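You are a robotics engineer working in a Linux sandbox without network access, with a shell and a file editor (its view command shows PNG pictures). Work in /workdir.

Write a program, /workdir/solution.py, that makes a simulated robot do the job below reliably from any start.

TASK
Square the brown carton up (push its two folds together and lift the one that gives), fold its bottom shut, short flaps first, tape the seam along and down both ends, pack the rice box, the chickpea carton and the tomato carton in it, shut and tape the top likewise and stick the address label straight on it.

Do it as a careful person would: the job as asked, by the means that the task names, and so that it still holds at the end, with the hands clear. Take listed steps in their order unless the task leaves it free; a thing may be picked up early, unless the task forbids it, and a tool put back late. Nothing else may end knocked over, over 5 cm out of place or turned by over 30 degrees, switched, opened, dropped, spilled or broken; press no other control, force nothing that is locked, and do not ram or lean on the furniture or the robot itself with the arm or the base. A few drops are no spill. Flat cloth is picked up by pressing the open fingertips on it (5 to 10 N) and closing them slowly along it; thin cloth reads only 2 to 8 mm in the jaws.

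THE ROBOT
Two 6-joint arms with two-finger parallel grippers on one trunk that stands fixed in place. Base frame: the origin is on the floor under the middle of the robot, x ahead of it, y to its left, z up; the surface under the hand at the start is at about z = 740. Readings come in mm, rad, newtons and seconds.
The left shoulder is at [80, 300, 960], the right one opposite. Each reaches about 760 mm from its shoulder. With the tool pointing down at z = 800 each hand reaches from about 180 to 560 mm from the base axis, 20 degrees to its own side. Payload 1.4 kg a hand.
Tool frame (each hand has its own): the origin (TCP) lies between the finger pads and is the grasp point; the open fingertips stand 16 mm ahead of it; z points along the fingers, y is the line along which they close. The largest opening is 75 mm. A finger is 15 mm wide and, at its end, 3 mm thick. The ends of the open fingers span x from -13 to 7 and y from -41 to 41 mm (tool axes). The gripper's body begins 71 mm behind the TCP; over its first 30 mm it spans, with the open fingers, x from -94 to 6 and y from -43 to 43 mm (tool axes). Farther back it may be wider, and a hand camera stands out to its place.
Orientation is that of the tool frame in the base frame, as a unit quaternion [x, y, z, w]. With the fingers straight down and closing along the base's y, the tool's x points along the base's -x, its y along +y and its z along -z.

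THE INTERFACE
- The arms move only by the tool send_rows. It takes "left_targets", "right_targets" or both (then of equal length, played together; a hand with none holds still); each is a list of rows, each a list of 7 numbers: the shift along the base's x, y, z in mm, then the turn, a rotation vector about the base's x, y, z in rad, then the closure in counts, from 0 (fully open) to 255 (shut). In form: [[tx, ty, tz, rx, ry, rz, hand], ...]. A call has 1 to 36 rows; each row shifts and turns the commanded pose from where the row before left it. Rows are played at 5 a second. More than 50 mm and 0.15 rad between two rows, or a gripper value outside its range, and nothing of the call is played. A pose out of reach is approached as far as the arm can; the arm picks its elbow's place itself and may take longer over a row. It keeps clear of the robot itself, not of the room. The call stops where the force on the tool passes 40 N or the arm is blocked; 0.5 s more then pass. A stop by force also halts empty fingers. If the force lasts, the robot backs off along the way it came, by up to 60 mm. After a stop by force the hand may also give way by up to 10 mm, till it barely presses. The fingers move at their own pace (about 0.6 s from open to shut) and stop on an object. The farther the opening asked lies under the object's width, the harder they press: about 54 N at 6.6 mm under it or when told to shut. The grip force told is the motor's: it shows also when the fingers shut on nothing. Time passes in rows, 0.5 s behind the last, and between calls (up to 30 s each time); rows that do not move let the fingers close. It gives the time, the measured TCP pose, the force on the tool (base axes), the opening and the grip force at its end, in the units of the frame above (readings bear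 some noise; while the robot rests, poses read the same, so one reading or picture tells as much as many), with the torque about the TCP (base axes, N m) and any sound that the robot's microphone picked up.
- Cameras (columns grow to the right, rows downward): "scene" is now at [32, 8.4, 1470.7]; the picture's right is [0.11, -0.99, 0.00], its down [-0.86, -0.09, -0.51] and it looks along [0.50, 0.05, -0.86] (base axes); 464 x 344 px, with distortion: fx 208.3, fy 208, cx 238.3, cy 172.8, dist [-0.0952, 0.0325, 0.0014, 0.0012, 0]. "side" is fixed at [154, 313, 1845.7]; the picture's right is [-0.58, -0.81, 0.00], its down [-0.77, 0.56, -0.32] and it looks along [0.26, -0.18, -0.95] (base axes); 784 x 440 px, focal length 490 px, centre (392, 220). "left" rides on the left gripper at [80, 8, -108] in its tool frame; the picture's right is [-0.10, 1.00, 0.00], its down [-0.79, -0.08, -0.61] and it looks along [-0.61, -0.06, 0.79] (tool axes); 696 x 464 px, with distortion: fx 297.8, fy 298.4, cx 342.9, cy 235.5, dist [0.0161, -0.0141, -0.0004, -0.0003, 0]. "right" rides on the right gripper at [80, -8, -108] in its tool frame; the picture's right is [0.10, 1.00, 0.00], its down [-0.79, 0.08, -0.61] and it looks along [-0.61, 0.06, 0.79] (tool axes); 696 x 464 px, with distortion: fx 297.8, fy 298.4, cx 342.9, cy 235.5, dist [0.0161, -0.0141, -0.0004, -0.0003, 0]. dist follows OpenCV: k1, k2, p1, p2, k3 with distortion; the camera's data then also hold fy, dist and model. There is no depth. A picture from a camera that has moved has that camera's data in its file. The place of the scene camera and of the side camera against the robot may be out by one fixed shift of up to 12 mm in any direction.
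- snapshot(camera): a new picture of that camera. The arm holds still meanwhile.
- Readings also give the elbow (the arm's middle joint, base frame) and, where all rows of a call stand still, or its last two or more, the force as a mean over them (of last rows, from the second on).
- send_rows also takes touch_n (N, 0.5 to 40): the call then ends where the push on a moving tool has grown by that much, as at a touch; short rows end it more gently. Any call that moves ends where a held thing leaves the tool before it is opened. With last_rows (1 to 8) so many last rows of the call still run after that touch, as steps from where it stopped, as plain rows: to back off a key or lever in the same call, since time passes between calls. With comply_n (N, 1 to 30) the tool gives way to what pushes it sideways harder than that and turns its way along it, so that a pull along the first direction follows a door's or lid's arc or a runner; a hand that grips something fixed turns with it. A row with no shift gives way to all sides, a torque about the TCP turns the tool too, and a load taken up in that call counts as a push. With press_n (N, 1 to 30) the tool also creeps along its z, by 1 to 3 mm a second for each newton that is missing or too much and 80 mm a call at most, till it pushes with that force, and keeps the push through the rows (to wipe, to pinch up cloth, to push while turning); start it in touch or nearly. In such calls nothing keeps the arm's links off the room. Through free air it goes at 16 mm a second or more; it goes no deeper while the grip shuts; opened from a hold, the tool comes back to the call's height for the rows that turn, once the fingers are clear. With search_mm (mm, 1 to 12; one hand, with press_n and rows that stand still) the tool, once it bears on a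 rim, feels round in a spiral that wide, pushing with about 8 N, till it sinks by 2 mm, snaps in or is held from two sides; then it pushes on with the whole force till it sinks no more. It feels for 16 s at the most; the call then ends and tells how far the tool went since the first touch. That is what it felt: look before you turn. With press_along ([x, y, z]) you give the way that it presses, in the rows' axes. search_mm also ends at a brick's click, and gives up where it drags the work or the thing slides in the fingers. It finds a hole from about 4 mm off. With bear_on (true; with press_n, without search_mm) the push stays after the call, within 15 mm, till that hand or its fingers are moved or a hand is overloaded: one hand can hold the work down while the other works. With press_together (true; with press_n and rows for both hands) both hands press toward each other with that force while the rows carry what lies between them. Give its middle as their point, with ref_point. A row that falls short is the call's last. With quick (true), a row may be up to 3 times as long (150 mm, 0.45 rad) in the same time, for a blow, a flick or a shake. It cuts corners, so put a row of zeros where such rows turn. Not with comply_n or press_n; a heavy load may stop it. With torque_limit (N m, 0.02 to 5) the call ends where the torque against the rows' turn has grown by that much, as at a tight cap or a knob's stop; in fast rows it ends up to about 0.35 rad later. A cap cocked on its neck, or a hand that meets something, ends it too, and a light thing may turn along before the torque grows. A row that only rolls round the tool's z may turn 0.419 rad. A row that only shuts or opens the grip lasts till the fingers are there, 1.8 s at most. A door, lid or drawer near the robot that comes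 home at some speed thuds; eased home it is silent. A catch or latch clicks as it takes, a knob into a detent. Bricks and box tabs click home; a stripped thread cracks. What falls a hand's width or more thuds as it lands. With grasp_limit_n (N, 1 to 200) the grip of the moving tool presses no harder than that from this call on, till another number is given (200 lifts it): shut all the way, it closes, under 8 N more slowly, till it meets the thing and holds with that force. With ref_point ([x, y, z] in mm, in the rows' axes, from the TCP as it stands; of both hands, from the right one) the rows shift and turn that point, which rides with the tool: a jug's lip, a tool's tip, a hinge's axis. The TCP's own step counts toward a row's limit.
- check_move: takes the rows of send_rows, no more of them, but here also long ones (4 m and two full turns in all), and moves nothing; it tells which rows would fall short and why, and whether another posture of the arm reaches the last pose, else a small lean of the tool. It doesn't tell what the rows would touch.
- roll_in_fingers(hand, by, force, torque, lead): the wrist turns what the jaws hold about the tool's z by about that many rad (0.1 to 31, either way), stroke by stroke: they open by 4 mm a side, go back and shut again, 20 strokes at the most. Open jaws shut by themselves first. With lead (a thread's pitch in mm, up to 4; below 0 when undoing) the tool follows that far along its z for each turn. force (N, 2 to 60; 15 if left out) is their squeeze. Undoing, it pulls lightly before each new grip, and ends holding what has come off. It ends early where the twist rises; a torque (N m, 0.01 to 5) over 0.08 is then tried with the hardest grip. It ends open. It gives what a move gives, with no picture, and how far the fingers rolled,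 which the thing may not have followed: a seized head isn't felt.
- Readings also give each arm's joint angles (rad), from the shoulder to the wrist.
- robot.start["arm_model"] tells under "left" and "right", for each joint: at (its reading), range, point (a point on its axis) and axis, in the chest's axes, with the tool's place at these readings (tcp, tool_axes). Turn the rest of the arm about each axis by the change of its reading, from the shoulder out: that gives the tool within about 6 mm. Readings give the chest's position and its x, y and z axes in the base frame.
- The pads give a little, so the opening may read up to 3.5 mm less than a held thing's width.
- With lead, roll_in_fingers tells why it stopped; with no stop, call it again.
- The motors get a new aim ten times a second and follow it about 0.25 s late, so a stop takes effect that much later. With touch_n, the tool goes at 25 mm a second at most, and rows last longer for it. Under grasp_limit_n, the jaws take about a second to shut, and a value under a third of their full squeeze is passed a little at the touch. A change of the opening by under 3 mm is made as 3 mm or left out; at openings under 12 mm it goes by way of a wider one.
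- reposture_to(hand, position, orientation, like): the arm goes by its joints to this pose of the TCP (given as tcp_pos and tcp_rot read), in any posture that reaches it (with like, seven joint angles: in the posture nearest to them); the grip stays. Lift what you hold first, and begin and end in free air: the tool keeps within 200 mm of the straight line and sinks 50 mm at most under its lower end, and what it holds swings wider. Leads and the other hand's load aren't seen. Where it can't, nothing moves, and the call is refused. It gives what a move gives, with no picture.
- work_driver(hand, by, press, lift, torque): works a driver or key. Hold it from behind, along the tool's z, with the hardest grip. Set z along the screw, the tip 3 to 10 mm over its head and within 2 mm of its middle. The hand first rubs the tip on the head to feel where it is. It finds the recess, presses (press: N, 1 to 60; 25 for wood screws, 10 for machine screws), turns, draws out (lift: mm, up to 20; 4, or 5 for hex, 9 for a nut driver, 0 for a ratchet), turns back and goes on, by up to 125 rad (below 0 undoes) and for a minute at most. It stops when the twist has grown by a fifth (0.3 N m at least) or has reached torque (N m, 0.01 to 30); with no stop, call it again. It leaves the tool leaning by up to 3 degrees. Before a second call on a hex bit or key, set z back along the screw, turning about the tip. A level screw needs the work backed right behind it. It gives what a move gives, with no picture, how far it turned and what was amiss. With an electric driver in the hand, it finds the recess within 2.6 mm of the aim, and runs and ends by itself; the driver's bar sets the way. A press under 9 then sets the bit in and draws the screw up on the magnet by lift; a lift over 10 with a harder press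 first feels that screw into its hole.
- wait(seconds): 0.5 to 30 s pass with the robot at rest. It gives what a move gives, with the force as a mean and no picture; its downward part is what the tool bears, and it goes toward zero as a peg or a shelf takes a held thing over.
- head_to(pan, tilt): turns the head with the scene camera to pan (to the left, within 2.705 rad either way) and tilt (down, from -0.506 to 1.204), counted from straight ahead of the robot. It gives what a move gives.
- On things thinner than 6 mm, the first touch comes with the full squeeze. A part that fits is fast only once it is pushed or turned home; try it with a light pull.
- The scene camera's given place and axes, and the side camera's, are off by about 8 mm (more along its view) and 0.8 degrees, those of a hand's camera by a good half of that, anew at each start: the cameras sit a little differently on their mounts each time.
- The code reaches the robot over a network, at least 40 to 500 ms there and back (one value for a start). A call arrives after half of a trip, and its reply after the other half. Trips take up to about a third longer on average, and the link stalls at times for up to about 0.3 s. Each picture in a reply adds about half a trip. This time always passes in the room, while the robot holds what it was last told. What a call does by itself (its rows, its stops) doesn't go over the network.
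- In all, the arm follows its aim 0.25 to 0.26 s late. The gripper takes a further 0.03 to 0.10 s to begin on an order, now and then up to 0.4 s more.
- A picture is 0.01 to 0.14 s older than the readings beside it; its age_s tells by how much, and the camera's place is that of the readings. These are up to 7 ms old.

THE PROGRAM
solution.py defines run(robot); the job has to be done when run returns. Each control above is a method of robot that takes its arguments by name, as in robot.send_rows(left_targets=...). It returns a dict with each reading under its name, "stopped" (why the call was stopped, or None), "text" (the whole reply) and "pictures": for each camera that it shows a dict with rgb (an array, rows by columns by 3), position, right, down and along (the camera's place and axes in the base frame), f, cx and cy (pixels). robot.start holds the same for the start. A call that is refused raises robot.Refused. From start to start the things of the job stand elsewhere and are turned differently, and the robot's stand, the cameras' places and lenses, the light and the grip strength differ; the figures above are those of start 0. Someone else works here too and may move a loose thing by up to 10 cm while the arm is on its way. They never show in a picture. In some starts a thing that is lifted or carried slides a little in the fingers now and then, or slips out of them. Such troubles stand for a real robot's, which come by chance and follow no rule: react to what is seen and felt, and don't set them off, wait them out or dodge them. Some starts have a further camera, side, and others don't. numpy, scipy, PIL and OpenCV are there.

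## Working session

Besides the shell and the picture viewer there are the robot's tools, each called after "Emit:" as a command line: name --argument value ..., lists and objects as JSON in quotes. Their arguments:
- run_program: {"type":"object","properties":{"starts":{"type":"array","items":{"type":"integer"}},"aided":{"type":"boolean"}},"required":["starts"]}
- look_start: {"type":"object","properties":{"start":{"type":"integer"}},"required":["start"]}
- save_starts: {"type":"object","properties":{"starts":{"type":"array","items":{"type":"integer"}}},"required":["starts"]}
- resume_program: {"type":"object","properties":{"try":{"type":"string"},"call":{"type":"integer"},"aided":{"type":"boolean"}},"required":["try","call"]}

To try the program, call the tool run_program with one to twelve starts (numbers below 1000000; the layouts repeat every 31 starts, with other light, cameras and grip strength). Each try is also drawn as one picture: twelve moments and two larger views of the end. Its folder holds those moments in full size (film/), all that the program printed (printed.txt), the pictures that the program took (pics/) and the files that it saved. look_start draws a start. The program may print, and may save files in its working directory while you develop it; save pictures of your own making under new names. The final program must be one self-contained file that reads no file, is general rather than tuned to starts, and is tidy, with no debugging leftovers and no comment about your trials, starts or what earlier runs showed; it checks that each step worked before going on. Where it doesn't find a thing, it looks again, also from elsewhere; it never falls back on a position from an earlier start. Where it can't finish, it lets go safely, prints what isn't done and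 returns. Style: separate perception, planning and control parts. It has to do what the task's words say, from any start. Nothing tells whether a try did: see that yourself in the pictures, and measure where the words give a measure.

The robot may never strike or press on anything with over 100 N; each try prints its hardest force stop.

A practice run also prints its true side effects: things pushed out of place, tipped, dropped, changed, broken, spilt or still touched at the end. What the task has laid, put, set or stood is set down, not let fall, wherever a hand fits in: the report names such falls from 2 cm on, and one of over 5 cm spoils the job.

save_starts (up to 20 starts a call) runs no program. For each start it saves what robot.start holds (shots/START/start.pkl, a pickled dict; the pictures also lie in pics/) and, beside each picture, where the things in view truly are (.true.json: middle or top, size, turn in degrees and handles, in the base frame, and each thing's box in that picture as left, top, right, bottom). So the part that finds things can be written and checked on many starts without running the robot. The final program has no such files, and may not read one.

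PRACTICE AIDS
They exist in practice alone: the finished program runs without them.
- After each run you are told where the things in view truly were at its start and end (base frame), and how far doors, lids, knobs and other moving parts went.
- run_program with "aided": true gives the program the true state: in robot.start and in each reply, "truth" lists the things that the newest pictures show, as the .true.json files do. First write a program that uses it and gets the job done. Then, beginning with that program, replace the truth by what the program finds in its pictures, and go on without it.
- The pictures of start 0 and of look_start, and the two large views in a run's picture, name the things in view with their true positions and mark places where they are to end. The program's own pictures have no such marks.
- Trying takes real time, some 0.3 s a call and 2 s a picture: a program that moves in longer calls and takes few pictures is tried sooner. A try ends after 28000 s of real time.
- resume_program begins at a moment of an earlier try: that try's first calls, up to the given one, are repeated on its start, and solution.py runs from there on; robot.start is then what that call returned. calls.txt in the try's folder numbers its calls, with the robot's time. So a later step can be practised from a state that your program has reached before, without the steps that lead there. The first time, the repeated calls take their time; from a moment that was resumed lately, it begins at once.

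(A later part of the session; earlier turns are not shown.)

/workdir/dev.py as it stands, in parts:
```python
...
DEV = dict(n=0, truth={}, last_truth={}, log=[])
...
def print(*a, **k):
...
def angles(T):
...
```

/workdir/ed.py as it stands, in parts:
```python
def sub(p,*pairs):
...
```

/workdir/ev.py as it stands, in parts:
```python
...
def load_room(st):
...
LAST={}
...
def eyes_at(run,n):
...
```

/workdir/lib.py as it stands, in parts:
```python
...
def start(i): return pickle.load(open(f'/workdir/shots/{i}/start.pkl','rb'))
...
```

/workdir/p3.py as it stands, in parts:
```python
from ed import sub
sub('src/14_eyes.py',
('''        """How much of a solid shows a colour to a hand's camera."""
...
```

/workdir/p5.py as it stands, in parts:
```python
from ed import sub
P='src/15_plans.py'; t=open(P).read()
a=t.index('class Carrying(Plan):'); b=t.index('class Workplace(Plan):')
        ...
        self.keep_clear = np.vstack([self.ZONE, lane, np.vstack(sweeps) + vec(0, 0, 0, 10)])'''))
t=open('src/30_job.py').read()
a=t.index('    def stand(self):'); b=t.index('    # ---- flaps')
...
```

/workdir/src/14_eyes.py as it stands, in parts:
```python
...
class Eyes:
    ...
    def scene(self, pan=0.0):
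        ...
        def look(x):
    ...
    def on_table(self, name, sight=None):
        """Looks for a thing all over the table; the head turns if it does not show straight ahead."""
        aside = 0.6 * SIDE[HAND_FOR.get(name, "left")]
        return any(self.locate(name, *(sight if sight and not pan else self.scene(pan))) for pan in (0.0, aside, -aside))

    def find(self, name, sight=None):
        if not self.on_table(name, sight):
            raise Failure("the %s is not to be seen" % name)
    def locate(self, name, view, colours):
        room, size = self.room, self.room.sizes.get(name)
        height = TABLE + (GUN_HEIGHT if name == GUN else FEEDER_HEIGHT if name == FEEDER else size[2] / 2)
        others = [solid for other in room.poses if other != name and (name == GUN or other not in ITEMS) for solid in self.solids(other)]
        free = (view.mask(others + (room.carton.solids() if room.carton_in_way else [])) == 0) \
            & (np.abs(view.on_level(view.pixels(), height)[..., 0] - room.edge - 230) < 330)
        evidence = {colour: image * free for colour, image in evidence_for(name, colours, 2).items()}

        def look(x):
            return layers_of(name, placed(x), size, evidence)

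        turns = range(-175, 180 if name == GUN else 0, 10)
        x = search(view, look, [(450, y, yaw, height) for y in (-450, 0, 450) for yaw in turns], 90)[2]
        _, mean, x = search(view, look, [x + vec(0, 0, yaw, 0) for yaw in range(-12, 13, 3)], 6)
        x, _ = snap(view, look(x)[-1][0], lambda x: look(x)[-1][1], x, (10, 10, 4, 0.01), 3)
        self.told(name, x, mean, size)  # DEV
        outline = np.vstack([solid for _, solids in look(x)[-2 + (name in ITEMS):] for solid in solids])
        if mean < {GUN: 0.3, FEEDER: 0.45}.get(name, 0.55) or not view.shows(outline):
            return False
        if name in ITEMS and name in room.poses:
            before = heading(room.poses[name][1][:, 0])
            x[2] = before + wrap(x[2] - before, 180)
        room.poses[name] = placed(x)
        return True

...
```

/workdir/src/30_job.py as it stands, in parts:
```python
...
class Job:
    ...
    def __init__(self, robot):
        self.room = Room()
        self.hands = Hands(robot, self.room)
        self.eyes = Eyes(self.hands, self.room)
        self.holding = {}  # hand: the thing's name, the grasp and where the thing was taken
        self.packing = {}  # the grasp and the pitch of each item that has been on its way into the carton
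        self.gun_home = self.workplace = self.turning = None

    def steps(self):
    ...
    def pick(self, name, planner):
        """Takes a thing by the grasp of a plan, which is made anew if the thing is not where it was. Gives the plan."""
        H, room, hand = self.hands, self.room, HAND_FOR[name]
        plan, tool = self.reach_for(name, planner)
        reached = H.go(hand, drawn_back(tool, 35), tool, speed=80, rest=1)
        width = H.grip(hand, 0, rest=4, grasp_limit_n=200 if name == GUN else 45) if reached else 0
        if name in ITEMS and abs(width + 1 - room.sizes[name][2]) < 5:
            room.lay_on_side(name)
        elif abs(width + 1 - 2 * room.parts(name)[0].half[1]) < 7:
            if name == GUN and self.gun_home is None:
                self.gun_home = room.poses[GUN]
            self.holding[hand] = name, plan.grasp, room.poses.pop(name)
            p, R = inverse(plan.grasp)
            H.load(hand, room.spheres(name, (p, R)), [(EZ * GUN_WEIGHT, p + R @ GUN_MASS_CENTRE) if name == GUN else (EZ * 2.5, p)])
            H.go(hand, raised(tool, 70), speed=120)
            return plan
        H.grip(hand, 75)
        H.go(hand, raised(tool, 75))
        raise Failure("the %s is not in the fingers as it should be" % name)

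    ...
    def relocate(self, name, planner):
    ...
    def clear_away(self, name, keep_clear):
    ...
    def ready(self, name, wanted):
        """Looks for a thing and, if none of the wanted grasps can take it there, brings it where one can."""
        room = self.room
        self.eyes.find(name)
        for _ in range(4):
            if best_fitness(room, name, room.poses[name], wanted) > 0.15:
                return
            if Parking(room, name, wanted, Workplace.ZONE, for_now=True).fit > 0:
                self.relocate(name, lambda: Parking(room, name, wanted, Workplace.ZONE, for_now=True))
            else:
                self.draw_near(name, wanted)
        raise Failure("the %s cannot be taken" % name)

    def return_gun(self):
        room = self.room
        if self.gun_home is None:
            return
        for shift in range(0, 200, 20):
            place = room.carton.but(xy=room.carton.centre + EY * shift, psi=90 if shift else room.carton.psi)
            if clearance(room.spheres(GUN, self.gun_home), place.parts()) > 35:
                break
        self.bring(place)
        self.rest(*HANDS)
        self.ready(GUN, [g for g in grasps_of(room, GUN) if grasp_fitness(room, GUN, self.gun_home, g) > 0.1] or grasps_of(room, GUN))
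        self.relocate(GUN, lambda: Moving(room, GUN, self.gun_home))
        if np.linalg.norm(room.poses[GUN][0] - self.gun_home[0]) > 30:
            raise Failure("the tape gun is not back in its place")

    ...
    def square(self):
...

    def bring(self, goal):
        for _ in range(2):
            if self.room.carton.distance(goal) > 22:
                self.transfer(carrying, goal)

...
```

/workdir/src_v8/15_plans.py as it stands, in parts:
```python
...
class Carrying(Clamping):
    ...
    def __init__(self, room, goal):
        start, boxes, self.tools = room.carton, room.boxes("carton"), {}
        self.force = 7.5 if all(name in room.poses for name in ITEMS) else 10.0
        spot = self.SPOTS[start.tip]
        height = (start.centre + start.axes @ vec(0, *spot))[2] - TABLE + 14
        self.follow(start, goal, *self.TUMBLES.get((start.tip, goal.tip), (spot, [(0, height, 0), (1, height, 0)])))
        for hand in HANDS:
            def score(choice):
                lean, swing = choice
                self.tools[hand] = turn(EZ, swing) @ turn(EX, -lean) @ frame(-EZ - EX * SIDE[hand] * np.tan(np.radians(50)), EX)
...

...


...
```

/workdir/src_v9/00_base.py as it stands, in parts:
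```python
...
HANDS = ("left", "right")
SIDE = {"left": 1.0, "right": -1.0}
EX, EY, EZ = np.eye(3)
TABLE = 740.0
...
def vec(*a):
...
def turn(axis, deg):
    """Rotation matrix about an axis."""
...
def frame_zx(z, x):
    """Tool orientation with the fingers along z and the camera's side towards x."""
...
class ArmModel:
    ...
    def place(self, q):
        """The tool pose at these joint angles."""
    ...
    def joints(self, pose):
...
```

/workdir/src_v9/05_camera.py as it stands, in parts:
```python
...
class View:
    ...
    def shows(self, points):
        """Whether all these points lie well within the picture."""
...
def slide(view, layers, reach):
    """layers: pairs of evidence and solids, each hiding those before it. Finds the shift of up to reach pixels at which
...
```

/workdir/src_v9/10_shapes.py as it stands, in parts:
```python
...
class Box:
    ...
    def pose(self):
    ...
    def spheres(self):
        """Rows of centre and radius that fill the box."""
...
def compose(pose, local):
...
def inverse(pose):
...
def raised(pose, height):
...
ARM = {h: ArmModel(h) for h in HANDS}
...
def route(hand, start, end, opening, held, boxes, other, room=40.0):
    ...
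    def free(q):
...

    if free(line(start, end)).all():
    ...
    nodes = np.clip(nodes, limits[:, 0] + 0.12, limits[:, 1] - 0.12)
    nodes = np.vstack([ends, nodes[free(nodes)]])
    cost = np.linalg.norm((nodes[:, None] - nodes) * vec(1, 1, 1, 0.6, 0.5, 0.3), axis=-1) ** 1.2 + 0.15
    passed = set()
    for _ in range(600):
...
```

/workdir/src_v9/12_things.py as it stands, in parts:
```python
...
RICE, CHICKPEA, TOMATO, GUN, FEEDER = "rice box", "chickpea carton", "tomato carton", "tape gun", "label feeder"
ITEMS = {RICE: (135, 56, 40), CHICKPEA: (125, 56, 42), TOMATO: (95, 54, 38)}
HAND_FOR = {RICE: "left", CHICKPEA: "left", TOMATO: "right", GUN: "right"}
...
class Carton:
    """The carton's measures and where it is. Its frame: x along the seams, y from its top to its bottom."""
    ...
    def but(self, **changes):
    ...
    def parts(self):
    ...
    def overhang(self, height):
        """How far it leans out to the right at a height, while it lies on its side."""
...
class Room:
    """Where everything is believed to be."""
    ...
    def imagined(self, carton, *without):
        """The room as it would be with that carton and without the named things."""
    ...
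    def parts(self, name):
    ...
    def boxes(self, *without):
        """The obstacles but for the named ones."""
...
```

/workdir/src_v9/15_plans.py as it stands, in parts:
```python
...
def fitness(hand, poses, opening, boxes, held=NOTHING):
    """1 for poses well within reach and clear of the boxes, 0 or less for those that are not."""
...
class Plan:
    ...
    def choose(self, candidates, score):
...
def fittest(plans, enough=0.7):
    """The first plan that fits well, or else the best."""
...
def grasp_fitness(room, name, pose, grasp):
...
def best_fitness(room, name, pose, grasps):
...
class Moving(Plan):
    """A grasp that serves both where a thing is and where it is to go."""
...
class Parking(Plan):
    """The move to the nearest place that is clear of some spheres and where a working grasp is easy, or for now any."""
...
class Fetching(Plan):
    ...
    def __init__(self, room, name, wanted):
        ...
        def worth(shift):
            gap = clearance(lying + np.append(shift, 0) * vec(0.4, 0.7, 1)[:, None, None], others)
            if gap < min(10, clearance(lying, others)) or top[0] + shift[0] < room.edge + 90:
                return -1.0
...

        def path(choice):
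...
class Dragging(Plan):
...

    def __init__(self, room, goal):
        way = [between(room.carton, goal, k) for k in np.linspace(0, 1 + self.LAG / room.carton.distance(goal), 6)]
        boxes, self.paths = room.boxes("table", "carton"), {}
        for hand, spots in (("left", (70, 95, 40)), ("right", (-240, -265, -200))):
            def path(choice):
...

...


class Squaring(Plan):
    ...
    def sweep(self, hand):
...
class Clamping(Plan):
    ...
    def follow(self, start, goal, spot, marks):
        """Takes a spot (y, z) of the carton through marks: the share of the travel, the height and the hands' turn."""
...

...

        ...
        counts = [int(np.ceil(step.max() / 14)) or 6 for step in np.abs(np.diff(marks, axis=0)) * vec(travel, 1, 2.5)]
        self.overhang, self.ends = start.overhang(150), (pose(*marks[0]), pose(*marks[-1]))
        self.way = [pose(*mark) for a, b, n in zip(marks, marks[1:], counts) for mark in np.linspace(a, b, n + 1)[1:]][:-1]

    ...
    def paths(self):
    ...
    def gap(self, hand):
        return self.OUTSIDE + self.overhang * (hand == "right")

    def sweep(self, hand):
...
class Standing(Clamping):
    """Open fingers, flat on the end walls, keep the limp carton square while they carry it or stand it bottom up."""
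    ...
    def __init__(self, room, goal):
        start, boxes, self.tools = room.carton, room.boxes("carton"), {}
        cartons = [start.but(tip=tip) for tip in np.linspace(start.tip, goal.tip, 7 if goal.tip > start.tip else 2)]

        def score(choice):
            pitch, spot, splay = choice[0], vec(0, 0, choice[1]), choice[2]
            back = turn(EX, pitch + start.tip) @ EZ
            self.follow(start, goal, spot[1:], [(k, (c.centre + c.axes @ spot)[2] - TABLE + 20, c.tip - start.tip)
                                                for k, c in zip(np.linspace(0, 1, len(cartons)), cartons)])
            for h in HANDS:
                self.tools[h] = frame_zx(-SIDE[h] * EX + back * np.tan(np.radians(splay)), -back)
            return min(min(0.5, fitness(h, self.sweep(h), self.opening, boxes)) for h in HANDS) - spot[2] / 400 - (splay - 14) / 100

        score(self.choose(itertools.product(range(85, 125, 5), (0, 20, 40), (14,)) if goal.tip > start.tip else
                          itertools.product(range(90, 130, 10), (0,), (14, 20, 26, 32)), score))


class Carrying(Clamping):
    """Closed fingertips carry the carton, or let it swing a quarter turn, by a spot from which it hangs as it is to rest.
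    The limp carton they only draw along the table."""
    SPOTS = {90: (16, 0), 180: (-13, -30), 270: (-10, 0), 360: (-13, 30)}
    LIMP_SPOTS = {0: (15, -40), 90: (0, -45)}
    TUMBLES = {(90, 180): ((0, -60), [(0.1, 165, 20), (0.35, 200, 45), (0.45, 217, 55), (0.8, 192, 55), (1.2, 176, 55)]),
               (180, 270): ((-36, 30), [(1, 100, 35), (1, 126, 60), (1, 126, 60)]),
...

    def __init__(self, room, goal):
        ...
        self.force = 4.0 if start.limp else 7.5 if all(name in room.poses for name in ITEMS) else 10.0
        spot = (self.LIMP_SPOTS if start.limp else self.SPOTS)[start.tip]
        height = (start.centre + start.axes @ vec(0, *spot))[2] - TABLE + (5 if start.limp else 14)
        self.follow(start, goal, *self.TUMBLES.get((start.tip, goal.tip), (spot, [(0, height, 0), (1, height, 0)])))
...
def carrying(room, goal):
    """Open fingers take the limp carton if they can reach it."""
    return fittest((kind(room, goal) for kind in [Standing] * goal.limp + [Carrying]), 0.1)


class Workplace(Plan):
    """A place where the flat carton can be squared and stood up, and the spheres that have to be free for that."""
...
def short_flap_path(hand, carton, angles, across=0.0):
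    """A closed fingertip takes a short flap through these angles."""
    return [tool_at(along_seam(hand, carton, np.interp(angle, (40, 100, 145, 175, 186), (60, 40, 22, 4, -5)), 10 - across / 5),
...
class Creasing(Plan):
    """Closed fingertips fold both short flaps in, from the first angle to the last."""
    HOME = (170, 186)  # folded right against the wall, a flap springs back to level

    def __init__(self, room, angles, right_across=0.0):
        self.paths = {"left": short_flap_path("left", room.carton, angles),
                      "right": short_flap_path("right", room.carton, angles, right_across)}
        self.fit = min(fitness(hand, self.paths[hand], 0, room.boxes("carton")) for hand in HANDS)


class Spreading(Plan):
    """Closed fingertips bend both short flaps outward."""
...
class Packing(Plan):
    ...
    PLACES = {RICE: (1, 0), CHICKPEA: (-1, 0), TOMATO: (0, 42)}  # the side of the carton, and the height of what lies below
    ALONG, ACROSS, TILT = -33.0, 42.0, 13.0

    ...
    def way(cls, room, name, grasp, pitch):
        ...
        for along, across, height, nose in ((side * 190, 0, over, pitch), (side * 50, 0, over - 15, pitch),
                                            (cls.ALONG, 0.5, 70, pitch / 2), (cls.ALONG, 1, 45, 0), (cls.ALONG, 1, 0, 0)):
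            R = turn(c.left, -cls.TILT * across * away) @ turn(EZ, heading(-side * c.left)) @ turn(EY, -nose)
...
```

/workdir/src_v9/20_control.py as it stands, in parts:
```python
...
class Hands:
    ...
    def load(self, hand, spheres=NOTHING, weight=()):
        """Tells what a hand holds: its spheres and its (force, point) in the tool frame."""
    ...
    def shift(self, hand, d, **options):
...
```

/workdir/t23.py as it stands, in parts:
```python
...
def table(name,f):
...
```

View /workdir/v/a.png

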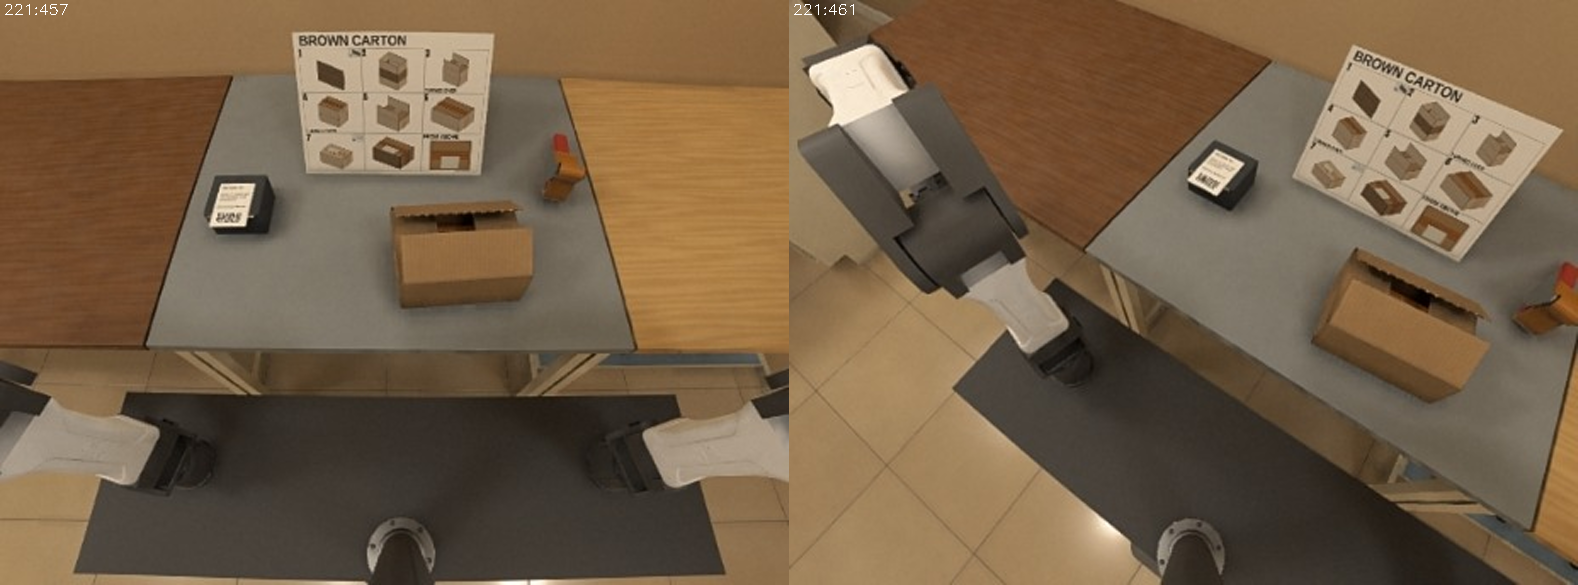

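```bash
cd /workdir; python3 - <<'E'
from ed import sub
sub('src/15_plans.py',
('''        cartons = [start.but(tip=tip) for tip in np.linspace(start.tip, goal.tip, 7 if goal.tip > start.tip else 2)]

        def score(choice):
            pitch, spot, splay = choice[0], vec(0, 0, choice[1]), choice[2]
            back = turn(EX, pitch + start.tip) @ EZ
            self.follow(start, goal, spot[1:], [(k, (c.centre + c.axes @ spot)[2] - TABLE + 20, c.tip - start.tip)
                                                for k, c in zip(np.linspace(0, 1, len(cartons)), cartons)])
            for h in HANDS:
                self.tools[h] = frame_zx(-SIDE[h] * EX + back * np.tan(np.radians(splay)), -back)
            return min(min(0.5, fitness(h, self.sweep(h), self.opening, boxes)) for h in HANDS) - spot[2] / 400 - (splay - 14) / 100

        score(self.choose(itertools.product(range(85, 125, 5), (0, 20, 40), (14,)) if goal.tip > start.tip else
                          itertools.product(range(90, 130, 10), (0,), (14, 20, 26, 32)), score))
''','''        cartons = [start.but(tip=tip) for tip in np.linspace(start.tip, goal.tip, 7 if goal.tip > start.tip else 2)]
        holds = list(itertools.product(range(85, 125, 5), (14, 22)) if goal.tip > start.tip else
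                     itertools.product(range(70, 140, 10), (14, 24, 34, 44)))

        def hold(hand, pitch, splay):
            back = turn(EX, pitch + start.tip) @ EZ
            self.tools[hand] = frame_zx(-SIDE[hand] * EX + back * np.tan(np.radians(splay)), -back)
            return min(0.75, fitness(hand, self.sweep(hand), self.opening, boxes)) - (splay - 14) / 150 - abs(pitch - 90) / 400

        def score(spot):
            self.follow(start, goal, (0, spot), [(k, (c.centre + c.axes[:, 2] * spot)[2] - TABLE + 20, c.tip - start.tip)
                                                 for k, c in zip(np.linspace(0, 1, len(cartons)), cartons)])
            return min([hold(h, *max(holds, key=lambda choice: hold(h, *choice))) for h in HANDS]) - spot / 400

        score(self.choose((0, 20, 40) if start.tip == 0 else (0,), score))
'''),
('''    The limp carton they only draw along the table."""
    SPOTS = {90: (16, 0), 180: (-13, -30), 270: (-10, 0), 360: (-13, 30)}
    LIMP_SPOTS = {0: (15, -40), 90: (0, -45)}
''','''    The limp carton on its side they only draw along the table."""
    SPOTS = {0: (15, -40), 90: (16, 0), 180: (-13, -30), 270: (-10, 0), 360: (-13, 30)}
'''),
('''        spot = (self.LIMP_SPOTS if start.limp else self.SPOTS)[start.tip]
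''','''        spot = self.SPOTS[start.tip]
'''),
('''    """Open fingers take the limp carton if they can reach it."""
    return fittest((kind(room, goal) for kind in [Standing] * goal.limp + [Carrying]), 0.1)
''','''    """The limp carton needs open fingers, unless it lies on its side where they cannot reach it."""
    kinds = [Standing] * goal.limp + [Carrying] * (goal.tip == 0 or not goal.limp)
    return fittest((kind(room, goal) for kind in kinds), 0.05)
'''),
('''        return self.OUTSIDE + self.overhang * (hand == "right")
''','''        return self.OUTSIDE + self.overhang[hand]
'''),
('''        self.overhang, self.ends = start.overhang(150), (pose(*marks[0]), pose(*marks[-1]))
''','''        askew = 30 * abs(np.sin(np.radians(start.skew))) * (start.tip == 90)
        self.overhang, self.ends = {"left": askew, "right": askew + start.overhang(150)}, (pose(*marks[0]), pose(*marks[-1]))
'''),
('''    """Closed fingertips fold both short flaps in, from the first angle to the last."""
    HOME = (170, 186)  # folded right against the wall, a flap springs back to level

    def __init__(self, room, angles, right_across=0.0):
''','''    """The fingertips fold both short flaps in, from the first angle to the last; open, they keep the limp carton square."""
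    HOME = (170, 186)  # folded right against the wall, a flap springs back to level

    def __init__(self, room, angles, right_across=0.0):
        self.opening = 54.0 * room.carton.limp
'''),
('''        self.fit = min(fitness(hand, self.paths[hand], 0, room.boxes("carton")) for hand in HANDS)


class Spreading''','''        self.fit = min(fitness(hand, self.paths[hand], self.opening, room.boxes("carton")) for hand in HANDS)


class Spreading'''),
('''    """A closed fingertip takes a short flap through these angles."""''','''    """The fingertips take a short flap through these angles."""'''),
('''(cls.ALONG, 0.5, 70, pitch / 2), (cls.ALONG, 1, 45, 0), (cls.ALONG, 1, 0, 0)):''',
 '''(-33, 0.5, 70, pitch / 2), (-35, 1, 45, 0), (cls.ALONG, 1, 0, 0)):'''),
('ALONG, ACROSS, TILT = -33.0, 42.0, 13.0','ALONG, ACROSS, TILT = -47.0, 42.0, 13.0'),
('top[0] + shift[0] < room.edge + 90:','top[0] + shift[0] < min(top[0] - 1, room.edge + 90):'))
sub('src/10_shapes.py',
('''    nodes = np.vstack([ends, nodes[free(nodes)]])
''','''    arches = [ARM[hand].joints(raised(ARM[hand].place(q), height)) for q in np.linspace(start, end, 7) for height in (25, 50, 80, 120)]
    nodes = np.vstack([arches, nodes])
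    nodes = np.vstack([ends, nodes[free(nodes)]])
'''))
sub('src/14_eyes.py',
('''        """Looks for a thing all over the table; the head turns if it does not show straight ahead."""
        aside = 0.6 * SIDE[HAND_FOR.get(name, "left")]
        return any(self.locate(name, *(sight if sight and not pan else self.scene(pan))) for pan in (0.0, aside, -aside))
''','''        """Looks for a thing all over the table; the head turns if it does not show straight ahead."""
        aside = 0.6 * SIDE[HAND_FOR.get(name, "left")]
        far_out = name in self.room.poses and abs(self.room.poses[name][0][1]) > 660
        pans = (aside, 0.0, -aside) if far_out else (0.0, aside, -aside)
        return any(self.locate(name, *(sight if sight and not pan else self.scene(pan))) for pan in pans)
'''),
('''        self.told(name, x, mean, size)  # DEV
''','''        coloured = slide(view, look(x)[-1:], 0)[1]
        self.told(name, x, mean, coloured)  # DEV
'''),
('''FEEDER: 0.45}.get(name, 0.55) or not view.shows(outline):''','''FEEDER: 0.45}.get(name, 0.55) or coloured < 0.2 or not view.shows(outline):'''))
E
cat > t83.py <<'E'
exec(open('/workdir/ev.py').read())
import re,collections
res=collections.defaultdict(list)
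for r in sorted(glob.glob('/workdir/runs/07[679]*')):
    L=open(r+'/log.txt').read().split('\n'); done=set()
    if len(glob.glob(r+'/state*.pkl'))<2: continue
    n=None
    for a in L:
        m=re.match(r'\s*(\d+) picture (\w+)',a)
        if m: n,cam=int(m[1]),m[2]
        m=re.match(r'   saw (\w+)',a)
        if m and cam=='scene' and (n<10 or hash((r,n))%3==0 or r.endswith('235')):
            name=[k for k in (GUN,FEEDER,*ITEMS) if k.startswith(m[1])][0]
            E,d=eyes_at(os.path.basename(r),n)
            if n<10:
                st=pickle.load(open(sorted(glob.glob(r+'/state*.pkl'))[1],'rb')); E.room=load_room(st['room']); E.hands.room=E.room
            ok=E.locate(name,*E.scene()); res[name].append((LAST['a'][1],LAST['a'][0],r[-3:],n,ok))
for k,v in res.items(): print(k,len(v),[(round(a,2),round(b,2),*c) for a,b,*c in sorted(v)[:12]])
E
time python3 t83.py; sed -n 44,56p src/14_eyes.py
```

```text
tape gun 96 [(0.0, 0.06, '221', 457, False), (0.0, 0.07, '221', 464, False), (0.09, 0.61, '202', 34, False), (0.14, 0.65, '202', 180, False), (0.25, 0.4, '221', 461, False), (0.34, 0.63, '216', 176, True), (0.43, 0.42, '230', 6, True), (0.51, 0.5, '214', 6, True), (0.52, 0.47, '220', 6, True), (0.53, 0.51, '210', 6, True), (0.54, 0.5, '206', 6, True), (0.54, 0.49, '217', 6, True)]
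label feeder 33 [(-0.11, 0.35, '212', 543, False), (-0.09, 0.37, '212', 547, False), (0.73, 0.72, '222', 6, True), (0.78, 0.76, '230', 6, True), (0.82, 0.82, '226', 6, True), (0.82, 0.68, '206', 6, True), (0.84, 0.77, '203', 6, True), (0.86, 0.75, '204', 6, True), (0.87, 0.69, '214', 6, True), (0.87, 0.71, '212', 6, True), (0.87, 0.71, '212', 485, True), (0.87, 0.81, '217', 6, True)]
rice box 43 [(0.24, 0.64, '206', 6, True), (0.29, 0.67, '209', 302, True), (0.31, 0.67, '209', 34, True), (0.39, 0.67, '210', 307, True), (0.41, 0.68, '230', 6, True), (0.42, 0.73, '216', 6, True), (0.43, 0.73, '230', 34, True), (0.43, 0.69, '208', 6, True), (0.43, 0.69, '210', 297, True), (0.44, 0.71, '209', 6, True), (0.44, 0.65, '203', 6, True), (0.45, 0.72, '216', 300, True)]
chickpea carton 48 [(0.52, 0.77, '209', 322, True), (0.6, 0.73, '222', 337, True), (0.61, 0.75, '209', 6, True), (0.61, 0.77, '230', 20, True), (0.61, 0.79, '206', 24, True), (0.61, 0.77, '216', 20, True), (0.62, 0.81, '205', 20, True), (0.62, 0.8, '212', 313, True), (0.66, 0.8, '206', 6, True), (0.66, 0.79, '230', 6, True), (0.66, 0.83, '235', 352, True), (0.67, 0.84, '235', 20, True)]
tomato carton 54 [(-0.19, 0.57, '235', 374, False), (-0.19, 0.56, '235', 372, False), (-0.16, 0.57, '235', 376, False), (0.31, 0.71, '224', 6, True), (0.4, 0.72, '208', 6, True), (0.41, 0.73, '238', 393, True), (0.42, 0.71, '212', 333, True), (0.42, 0.75, '212', 6, True), (0.43, 0.74, '238', 390, True), (0.45, 0.76, '221', 34, True), (0.46, 0.76, '225', 6, True), (0.47, 0.76, '204', 6, True)]
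    return vec(x[0], x[1], x[3]), turn(EZ, x[2]) @ pose_of([0, 0, 0, *x[4:], 0, 0, 0])[1]


def parameters(pose):
    return vec(pose[0][0], pose[0][1], heading(pose[1][:, 0]), pose[0][2])


class Eyes:
    """Looks with the head's camera and the hands' ones, and tells the room what it finds."""
    TILT = 1.1

    def __init__(self, hands, room):
        self.hands, self.room = hands, room
real	1m39.069s
user	1m36.384s
sys	0m2.186s
```

```bash
cd /workdir; python3 - <<'E'
from ed import sub
sub('src/14_eyes.py',('coloured < 0.2','coloured < 0.05'))
sub('src/30_job.py',
('''        self.holding = {}  # hand: the thing's name, the grasp and where the thing was taken
''','''        self.holding = {}  # hand: the thing's name, the grasp and where the hand took the thing
'''),
('''        self.gun_home = self.workplace = self.turning = None
''','''        self.gun_home = None  # where the head saw the gun at first, and where the hand took it
        self.workplace = self.turning = None
'''),
('''            if name == GUN and self.gun_home is None:
                self.gun_home = room.poses[GUN]
            self.holding[hand] = name, plan.grasp, room.poses.pop(name)
            p, R = inverse(plan.grasp)
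''','''            (p, R), seen = inverse(plan.grasp), room.poses.pop(name)
            self.holding[hand] = name, plan.grasp, compose(tool, (p, R))
            if name == GUN and self.gun_home is None:
                self.gun_home = seen, self.holding[hand][2]
'''),
('''            if Parking(room, name, wanted, Workplace.ZONE, for_now=True).fit > 0:
                self.relocate(name, lambda: Parking(room, name, wanted, Workplace.ZONE, for_now=True))
            else:
''','''            around = np.vstack([Workplace.ZONE, room.spheres(name, room.poses[name]) + vec(0, 0, 0, 45)])
            in_way = [other for other in HAND_FOR if other != name and other in room.poses and best_fitness(
                room.imagined(room.carton, other), name, room.poses[name], wanted) > 0.15]
            if Parking(room, name, wanted, Workplace.ZONE, for_now=True).fit > 0:
                self.relocate(name, lambda: Parking(room, name, wanted, Workplace.ZONE, for_now=True))
            elif in_way and Parking(room, in_way[0], [], around, for_now=True).fit > 0:
                self.clear_away(in_way[0], around)
            else:
'''),
('''        for shift in range(0, 200, 20):
''','''        seen, home = self.gun_home
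        for shift in range(0, 200, 20):
'''),
('room.spheres(GUN, self.gun_home), place.parts())','room.spheres(GUN, seen), place.parts())'),
('grasp_fitness(room, GUN, self.gun_home, g)','grasp_fitness(room, GUN, home, g)'),
('Moving(room, GUN, self.gun_home))','Moving(room, GUN, home))'),
('room.poses[GUN][0] - self.gun_home[0]) > 30','room.poses[GUN][0] - seen[0]) > 30'))
E
cat > t84.py <<'E'
exec(open('/workdir/lib.py').read())
import time
room=Room(); room.edge=260
for tip in (90,0):
  print('tip',tip)
  for x,y in ((360,0),(435,0),(500,0),(435,80),(435,-80),(540,-40)):
    out=[]
    for psi in (45,60,75,90,105,120,135):
        room.carton=Carton((x,y),psi,tip=tip,skew=20); t=time.time()
        out.append('%5.2f'%Standing(room,Carton((435,0),90,tip=tip)).fit)
    print(x,y,' '.join(out),round(time.time()-t,1))
room.carton=Carton((472,0),90,skew=14); t=time.time(); print(Standing(room,Carton((435,0),90,tip=90)).fit,time.time()-t)
E
python3 t84.py
```

```text
tip 90
360 0 -4.84 -2.30 -0.02  0.75 -0.02 -2.30 -4.84 0.1
435 0 -4.38 -1.88  0.05  0.75  0.05 -1.88 -4.38 0.0
500 0 -7.62 -3.32  0.09  0.75  0.02 -3.32 -7.62 0.1
435 80 -4.67 -2.85 -1.24  0.57  0.72 -0.58 -4.55 0.1
435 -80 -4.55 -0.58  0.72  0.57 -1.24 -2.85 -4.67 0.1
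540 -40 -9.64 -5.13 -1.03  0.66 -0.89 -5.59 -9.69 0.1
tip 0
360 0 -2.79 -5.48 -0.24  0.61 -0.27 -1.74 -3.23 0.1
435 0 -2.13 -1.16  0.53  0.63  0.53 -0.78 -3.28 0.1
500 0 -2.14 -0.30  0.61  0.63  0.57 -0.59 -6.48 0.1
435 80 -2.40 -1.06  0.13  0.61  0.61 -0.24 -1.52 0.1
435 -80 -4.05 -0.28  0.61  0.61  0.27 -0.73 -4.79 0.1
540 -40 -2.14 -0.33  0.37  0.63 -0.12 -1.41 -9.22 0.1
0.6716666666666666 0.1909935474395752
```

```bash
cd /workdir; sed -i 's/itertools.product(range(70, 140, 10), (14, 24, 34, 44)))/itertools.product(range(40, 140, 10), (14, 24, 34, 44)))/' src/15_plans.py; python3 t84.py
```

```text
tip 90
360 0 -3.35 -1.83  0.36  0.75  0.36 -1.83 -3.35 0.1
435 0 -2.17 -0.55  0.56  0.75  0.56 -0.55 -2.17 0.1
500 0 -5.44 -0.90  0.56  0.75  0.49 -1.16 -5.44 0.1
435 80 -3.15 -1.04 -0.01  0.61  0.72  0.18 -1.60 0.1
435 -80 -1.60  0.18  0.72  0.61 -0.01 -1.04 -3.15 0.1
540 -40 -7.15 -1.62 -0.10  0.68 -0.10 -2.70 -7.83 0.1
tip 0
360 0 -2.79 -5.48 -0.24  0.61 -0.27 -1.74 -3.23 0.2
435 0 -2.13 -1.16  0.53  0.63  0.53 -0.78 -3.28 0.1
500 0 -2.14 -0.30  0.61  0.63  0.57 -0.59 -6.48 0.2
435 80 -2.40 -1.06  0.13  0.61  0.61 -0.24 -1.52 0.2
435 -80 -4.05 -0.28  0.61  0.61  0.27 -0.73 -4.79 0.2
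540 -40 -2.14 -0.33  0.37  0.63 -0.12 -1.41 -9.22 0.2
0.6716666666666666 0.18575716018676758
```

```bash
cd /workdir; python3 - <<'E'
from ed import sub
sub('src/15_plans.py',
('''    def __init__(self, room, goal):
        start, boxes, self.tools = room.carton, room.boxes("carton"), {}
        cartons = [''','''    def __init__(self, room, goal, slant=0.0):
        """slant: how much less the hands are turned against the goal than the carton is."""
        start, boxes, self.tools = room.carton, room.boxes("carton"), {}
        start = start.but(psi=start.psi + np.clip(goal.psi - start.psi, -slant, slant), skew=abs(start.skew) + 1.5 * slant)
        cartons = ['''),
('''    """The limp carton needs open fingers, unless it lies on its side where they cannot reach it."""
    kinds = [Standing] * goal.limp + [Carrying] * (goal.tip == 0 or not goal.limp)
    return fittest((kind(room, goal) for kind in kinds), 0.05)
''','''    """The limp carton needs open fingers, unless it lies on its side where they cannot reach it."""
    plans = (Standing(room, goal, slant) for slant in (0, 9, 18)) if goal.limp else ()
    return fittest(itertools.chain(plans, [Carrying(room, goal)] if goal.tip == 0 or not goal.limp else ()), 0.1)
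'''))
sub('src/30_job.py',('''    def bring(self, goal):
        for _ in range(2):''','''    def bring(self, goal):
        for _ in range(3):'''))
E
sed -i 's/Standing(room,Carton((435,0),90,tip=tip)).fit/carrying(room,Carton((435,0),90,tip=tip)).fit/' t84.py; python3 t84.py; ./mk.sh; (./dryall.sh > /tmp/dryall.txt 2>&1 &) ; sed -n 560,680p src/15_plans.py
```

```text
tip 90
360 0 -1.41  0.58  0.36  0.75  0.36  0.58 -1.41 0.4
435 0 -0.22  0.26  0.56  0.75  0.56  0.26 -0.22 0.2
500 0 -0.51  0.34  0.56  0.75  0.49  0.25 -0.51 0.2
435 80 -0.83  0.19  0.56  0.61  0.72  0.18  0.45 0.3
435 -80  0.45  0.18  0.72  0.61  0.56  0.19 -0.83 0.2
540 -40 -0.86  0.32  0.61  0.68  0.56  0.32 -2.04 0.3
tip 0
360 0 -0.43  0.48  0.58  0.61  0.56  0.37 -0.09 0.6
435 0 -0.13  0.19  0.53  0.63  0.53  0.17 -0.20 0.5
500 0 -0.02  0.49  0.61  0.63  0.57  0.57 -0.65 0.6
435 80 -0.13  0.44  0.13  0.61  0.61  0.52  0.19 0.6
435 -80  0.40  0.58  0.61  0.61  0.27  0.38  0.43 0.6
540 -40 -0.25  0.48  0.37  0.63  0.57  0.48 -1.61 0.7
0.6716666666666666 0.20007109642028809

class Taping(Plan):
    """The gun's roller goes up the right wall, along the seam and down the left wall; the left hand steadies the carton."""
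    WALL, TAIL, FIRST_NOSE = Carton.END + ROLLER_RADIUS, 50.0, -18.0
    RIGHT_WALL, TOP, LEFT_WALL = (7.0, 0), (0, 9.0), (-7.0, 0)  # the roller's push to the left and down
    PLACES = [((462, -112), 95.5), ((480, -100), 98), ((490, -90), 100)]
    ROLLER_IN_TOOL = compose(inverse(TAPING_GRASP), (ROLLER, np.eye(3)))[0]
    USUAL_OFFSET = (0.0, 0.0, 10.0)  # where the readings put the roller less where it is: along, across, up

    def __init__(self, room):
        self.room, self.carton = room, room.carton
        self.offset = vec(*self.USUAL_OFFSET)
        self.gun = room.spheres(GUN, inverse(TAPING_GRASP))
        self.ahead = self.choose((0, 30, 60, 90), lambda c: min(1, reach("right", [self.beside(-35, c)]) / 0.15) - c / 1000)
        self.level, self.hold = self.beyond_gun()
        self.stops = [(-40, 0), (-40, 58), (15, 58), (62, (58 + self.level) / 2), (Carton.END - 14, self.level)]  # along, nose
        first = [self.at(-self.WALL - 20, height, self.FIRST_NOSE) for height in (-self.TAIL, 25)]
        top = [self.at(along, ROLLER_RADIUS, nose) for along, nose in self.stops]
        self.fit = min(self.fit, fitness("right", first + top, 24, room.boxes("carton", GUN), self.gun),
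                       reach("left", [self.on_seam(80, 56), self.on_seam(0, 40)]) / 0.2)

    def at(self, along, height, nose, press=(0, 0)):
        """A waypoint by the roller's place, the nose's angle from straight down, and the push to the left and down."""
        c = self.carton
        u = -EZ * np.cos(np.radians(nose)) - c.left * np.sin(np.radians(nose))
        R = np.column_stack([u, np.cross(-c.ahead, u), -c.ahead])
        gun = tool_at(R, c.point(*(vec(along, 0, c.rim + height) + self.offset)), ROLLER)
        return compose(gun, TAPING_GRASP) + ([(c.left * press[0] - EZ * press[1], self.ROLLER_IN_TOOL)],)

    def beside(self, height, ahead=None):
        """The waypoint with the roller at a height over the table, to the right of the carton."""
        p, R, _ = self.at(-self.WALL - 75, TABLE + ROLLER_RADIUS + height - self.carton.rim, self.FIRST_NOSE)
        return p + self.carton.ahead * (self.ahead if ahead is None else ahead), R

    def roller(self, tool):
        """Where the roller is at a pose of the tool: along, across, up."""
        return self.carton.offsets(tool[0] + tool[1] @ self.ROLLER_IN_TOOL) - self.offset

    def off(self, tool):
        """The tool's pose with the gun drawn away from the carton, wherever it was."""
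        along, _, height = self.roller(tool)
        return tool[0] + self.carton.left * (40 * np.sign(along) if height < 0 else -30) + EZ * 110, tool[1]

    def on_seam(self, height, tilt):
        """The open left fingers, one on each long flap."""
        c = self.carton
        return tool_at(along_seam("left", c, tilt, 0), c.point(50, 0, c.rim + height))

    def bracing(self, pose):
        """The waypoint at which the left fingertips hold the carton against the roller on the left wall."""
        return pose + ([(self.carton.left * 4 - EZ * 18, TIP)],)

    def beyond_gun(self):
        """The nose's angle at the last corner, and the left fingertips on the far flap with the arm passing over the gun."""
        c, guns = self.carton, {}
        for level in (100, 94, 88, 82, 76):
            last = [self.at(Carton.END - 10, 25, level), self.at(self.WALL + 10, 14, level - 3),
                    self.at(self.WALL + 10, -self.TAIL - 5, level - 13)]
            aimed = ARM["right"].pushing(*self.at(self.WALL, -self.TAIL, level - 13, self.LEFT_WALL))
            guns[level] = (spheres_at("right", last, 24, self.gun), spheres_at("right", [aimed], 24)[0],
                           fitness("right", last, 24, self.room.boxes("carton", GUN), self.gun))

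        def pose(along, swing, lean, roll):
            point = c.point(along, 55, c.rim)
            return tool_at(turn(EZ, swing) @ leaning("left", point, lean) @ turn(EZ, roll), point)

        def score(choice):
            (gun, right, fit), hold = guns[choice[0]], pose(*choice[1:])
            fit = min(fit, reach("left", [hold, raised(hold, 35)]) / 0.25)
            if fit <= 0:
                return fit
            s, left = spheres_at("left", [hold, ARM["left"].pushing(*self.bracing(hold))], 0)
            return min(fit, clearance(s[2 * len(FINGER):], [c.body()]) / 20, (gap_between(s, gun).min() - 10) / 45,
                       (gap_between(left, right) - 25) / 45, gap_between(whole_arm("left", left), whole_arm("right", right)) / 40)

        choice = self.choose(itertools.product(guns, (-40, -10, 20), (-20, 0), (25, 32, 39, 46), (45, 90)), score)
        self.choice = choice  # DEV
        return choice[0], pose(*choice[1:])


class Labelling(Plan):
    """The left hand pinches the label's free end and lays it on the near half of the top; the right one presses it down."""
    ACROSS, PITCH, DEPTH = -36.0, 30.0, 15.0

    def __init__(self, room):
        c = self.carton = room.carton
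        self.place = c.point(0, self.ACROSS, c.rim), turn(EZ, heading(-c.ahead))

        def score(choice):
            self.pitch, self.roll = choice
            taking = [self.taking(room.poses[FEEDER], *at) for at in ((0, 0), (0, 70), (30, 0), (45, 85))]
            return min(fitness("left", taking, 30, room.boxes(FEEDER)),
                       fitness("left", [self.laying(5), self.laying(90)], 0, room.boxes("carton"))) - self.pitch / 300

        score(self.choose(itertools.product((10, 20, 30, 40), (1, -1)), score))

    def pinch(self, pitch):
        """The left tool in the label's frame."""
        return tool_at(turn(EX, -pitch) @ frame(EY, EZ * self.roll), EY * (self.DEPTH - LABEL[1] / 2))

    def taking(self, label, back=0.0, height=0.0):
        p, R = compose(label, self.pinch(self.pitch))
        return p - label[1][:, 1] * back + EZ * height, R

    def laying(self, height, back=0.0):
        p, R = compose(self.place, self.pinch(self.PITCH))
        return p + EZ * height + self.carton.left * back, R

    def pressing(self, along, across):
        c = self.carton
        return tool_at(along_seam("right", c, 30, 10), c.point(along, self.ACROSS + across, c.rim))


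REST = {h: (vec(135, SIDE[h] * 565, 990), turn(EZ, SIDE[h] * 74) @ frame(vec(0.3, 0, -1), EY)) for h in HANDS}
```

```bash
cd /workdir; cat /tmp/dryall.txt; ps aux | grep -c dry; ls runs | tail -5; wc -l src/*.py
```

```text
4
079_start226
079_start230
079_start235
079_start238
080_start238
   133 src/00_base.py
   179 src/05_camera.py
   150 src/10_shapes.py
   171 src/12_things.py
   327 src/14_eyes.py
   673 src/15_plans.py
   166 src/20_control.py
   748 src/30_job.py
    16 src/40_run.py
  2563 total
```

```bash
cd /workdir; ps aux | grep dry | head; cat dryall.sh; ls -la /tmp/dryout_* | head -40; cat e.py; cat mk.sh
```

```text
agent    23093  0.0  0.1   5408  4212 ?        S    04:04   0:00 /bin/bash ./dryall.sh
agent    23154  0.0  0.0   4320  2632 ?        S    04:05   0:00 grep dry
#!/bin/bash
cd /workdir; cat src/*.py dev.py e.py > /tmp/dry_solution.py
one(){ OMP_NUM_THREADS=1 OPENBLAS_NUM_THREADS=1 python3 dry.py $1 > /tmp/dryout_$1.txt 2>&1; }
export -f one
echo ${@:-$(seq 0 30)} | tr ' ' '\n' | xargs -P2 -I{} bash -c 'one {}'
for i in ${@:-$(seq 0 30)}; do python3 - $i <<'P'
import sys,re
t=open('/tmp/dryout_%s.txt'%sys.argv[1]).read()
low=[f'{a}{b}' for a,b in re.findall(r'plan (\w+) (-?[\d.]+)',t) if float(b)<0.4]
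last=re.findall(r'step (\d+)',t)
print(sys.argv[1],'step',last[-1:] ,re.findall(r'edge (\d+)',t),re.findall(r'workplace (\[.*?\])',t),'moves',t.count('Moving'),low,re.findall(r'!!! (\w+\(.*\))\n',t)[:1] or (t[-200:] if '!!!' in t or 'Error' in t else ''),[l[:70] for l in t.split('\n') if re.match(r'\d+ \{',l) and not re.match(r"\d+ \{'(left|right) table': \(-[0-9],",l) and 'REACH\': ((0.0' not in l and '((-0.01), 1,' not in l and '((-0.02), 1,' not in l])
P
done
-rw-r--r-- 1 agent agent 2147 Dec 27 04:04 /tmp/dryout_0.txt
-rw-r--r-- 1 agent agent 2153 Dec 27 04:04 /tmp/dryout_1.txt
-rw-r--r-- 1 agent agent 2124 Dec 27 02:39 /tmp/dryout_10.txt
-rw-r--r-- 1 agent agent 2129 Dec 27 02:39 /tmp/dryout_11.txt
-rw-r--r-- 1 agent agent 2077 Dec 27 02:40 /tmp/dryout_12.txt
-rw-r--r-- 1 agent agent 2280 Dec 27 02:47 /tmp/dryout_13.txt
-rw-r--r-- 1 agent agent 2146 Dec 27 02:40 /tmp/dryout_14.txt
-rw-r--r-- 1 agent agent 2178 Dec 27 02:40 /tmp/dryout_15.txt
-rw-r--r-- 1 agent agent 2077 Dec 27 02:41 /tmp/dryout_16.txt
-rw-r--r-- 1 agent agent 2079 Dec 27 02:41 /tmp/dryout_17.txt
-rw-r--r-- 1 agent agent 2342 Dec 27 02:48 /tmp/dryout_18.txt
-rw-r--r-- 1 agent agent 2069 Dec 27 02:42 /tmp/dryout_19.txt
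-rw-r--r-- 1 agent agent 2159 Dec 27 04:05 /tmp/dryout_2.txt
-rw-r--r-- 1 agent agent 2032 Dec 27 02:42 /tmp/dryout_20.txt
-rw-r--r-- 1 agent agent 2081 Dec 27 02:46 /tmp/dryout_21.txt
-rw-r--r-- 1 agent agent 2303 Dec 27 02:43 /tmp/dryout_22.txt
-rw-r--r-- 1 agent agent 2092 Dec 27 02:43 /tmp/dryout_23.txt
-rw-r--r-- 1 agent agent 2176 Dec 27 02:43 /tmp/dryout_24.txt
-rw-r--r-- 1 agent agent 2076 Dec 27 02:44 /tmp/dryout_25.txt
-rw-r--r-- 1 agent agent 2026 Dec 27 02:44 /tmp/dryout_26.txt
-rw-r--r-- 1 agent agent 2148 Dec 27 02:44 /tmp/dryout_27.txt
-rw-r--r-- 1 agent agent 2194 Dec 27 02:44 /tmp/dryout_28.txt
-rw-r--r-- 1 agent agent 2198 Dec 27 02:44 /tmp/dryout_29.txt
-rw-r--r-- 1 agent agent 2180 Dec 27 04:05 /tmp/dryout_3.txt
-rw-r--r-- 1 agent agent 2068 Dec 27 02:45 /tmp/dryout_30.txt
-rw-r--r-- 1 agent agent    0 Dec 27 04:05 /tmp/dryout_4.txt
-rw-r--r-- 1 agent agent    0 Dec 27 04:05 /tmp/dryout_5.txt
-rw-r--r-- 1 agent agent 2195 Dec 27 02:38 /tmp/dryout_6.txt
-rw-r--r-- 1 agent agent 2150 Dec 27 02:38 /tmp/dryout_7.txt
-rw-r--r-- 1 agent agent 2197 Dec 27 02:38 /tmp/dryout_8.txt
-rw-r--r-- 1 agent agent 2030 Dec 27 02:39 /tmp/dryout_9.txt
def exp(robot):
    steps(Job(robot), tries=1 if DRY else 3)
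#!/bin/bash
cd /workdir; cat src/*.py dev.py e.py > solution.py; python3 -m py_compile solution.py
```

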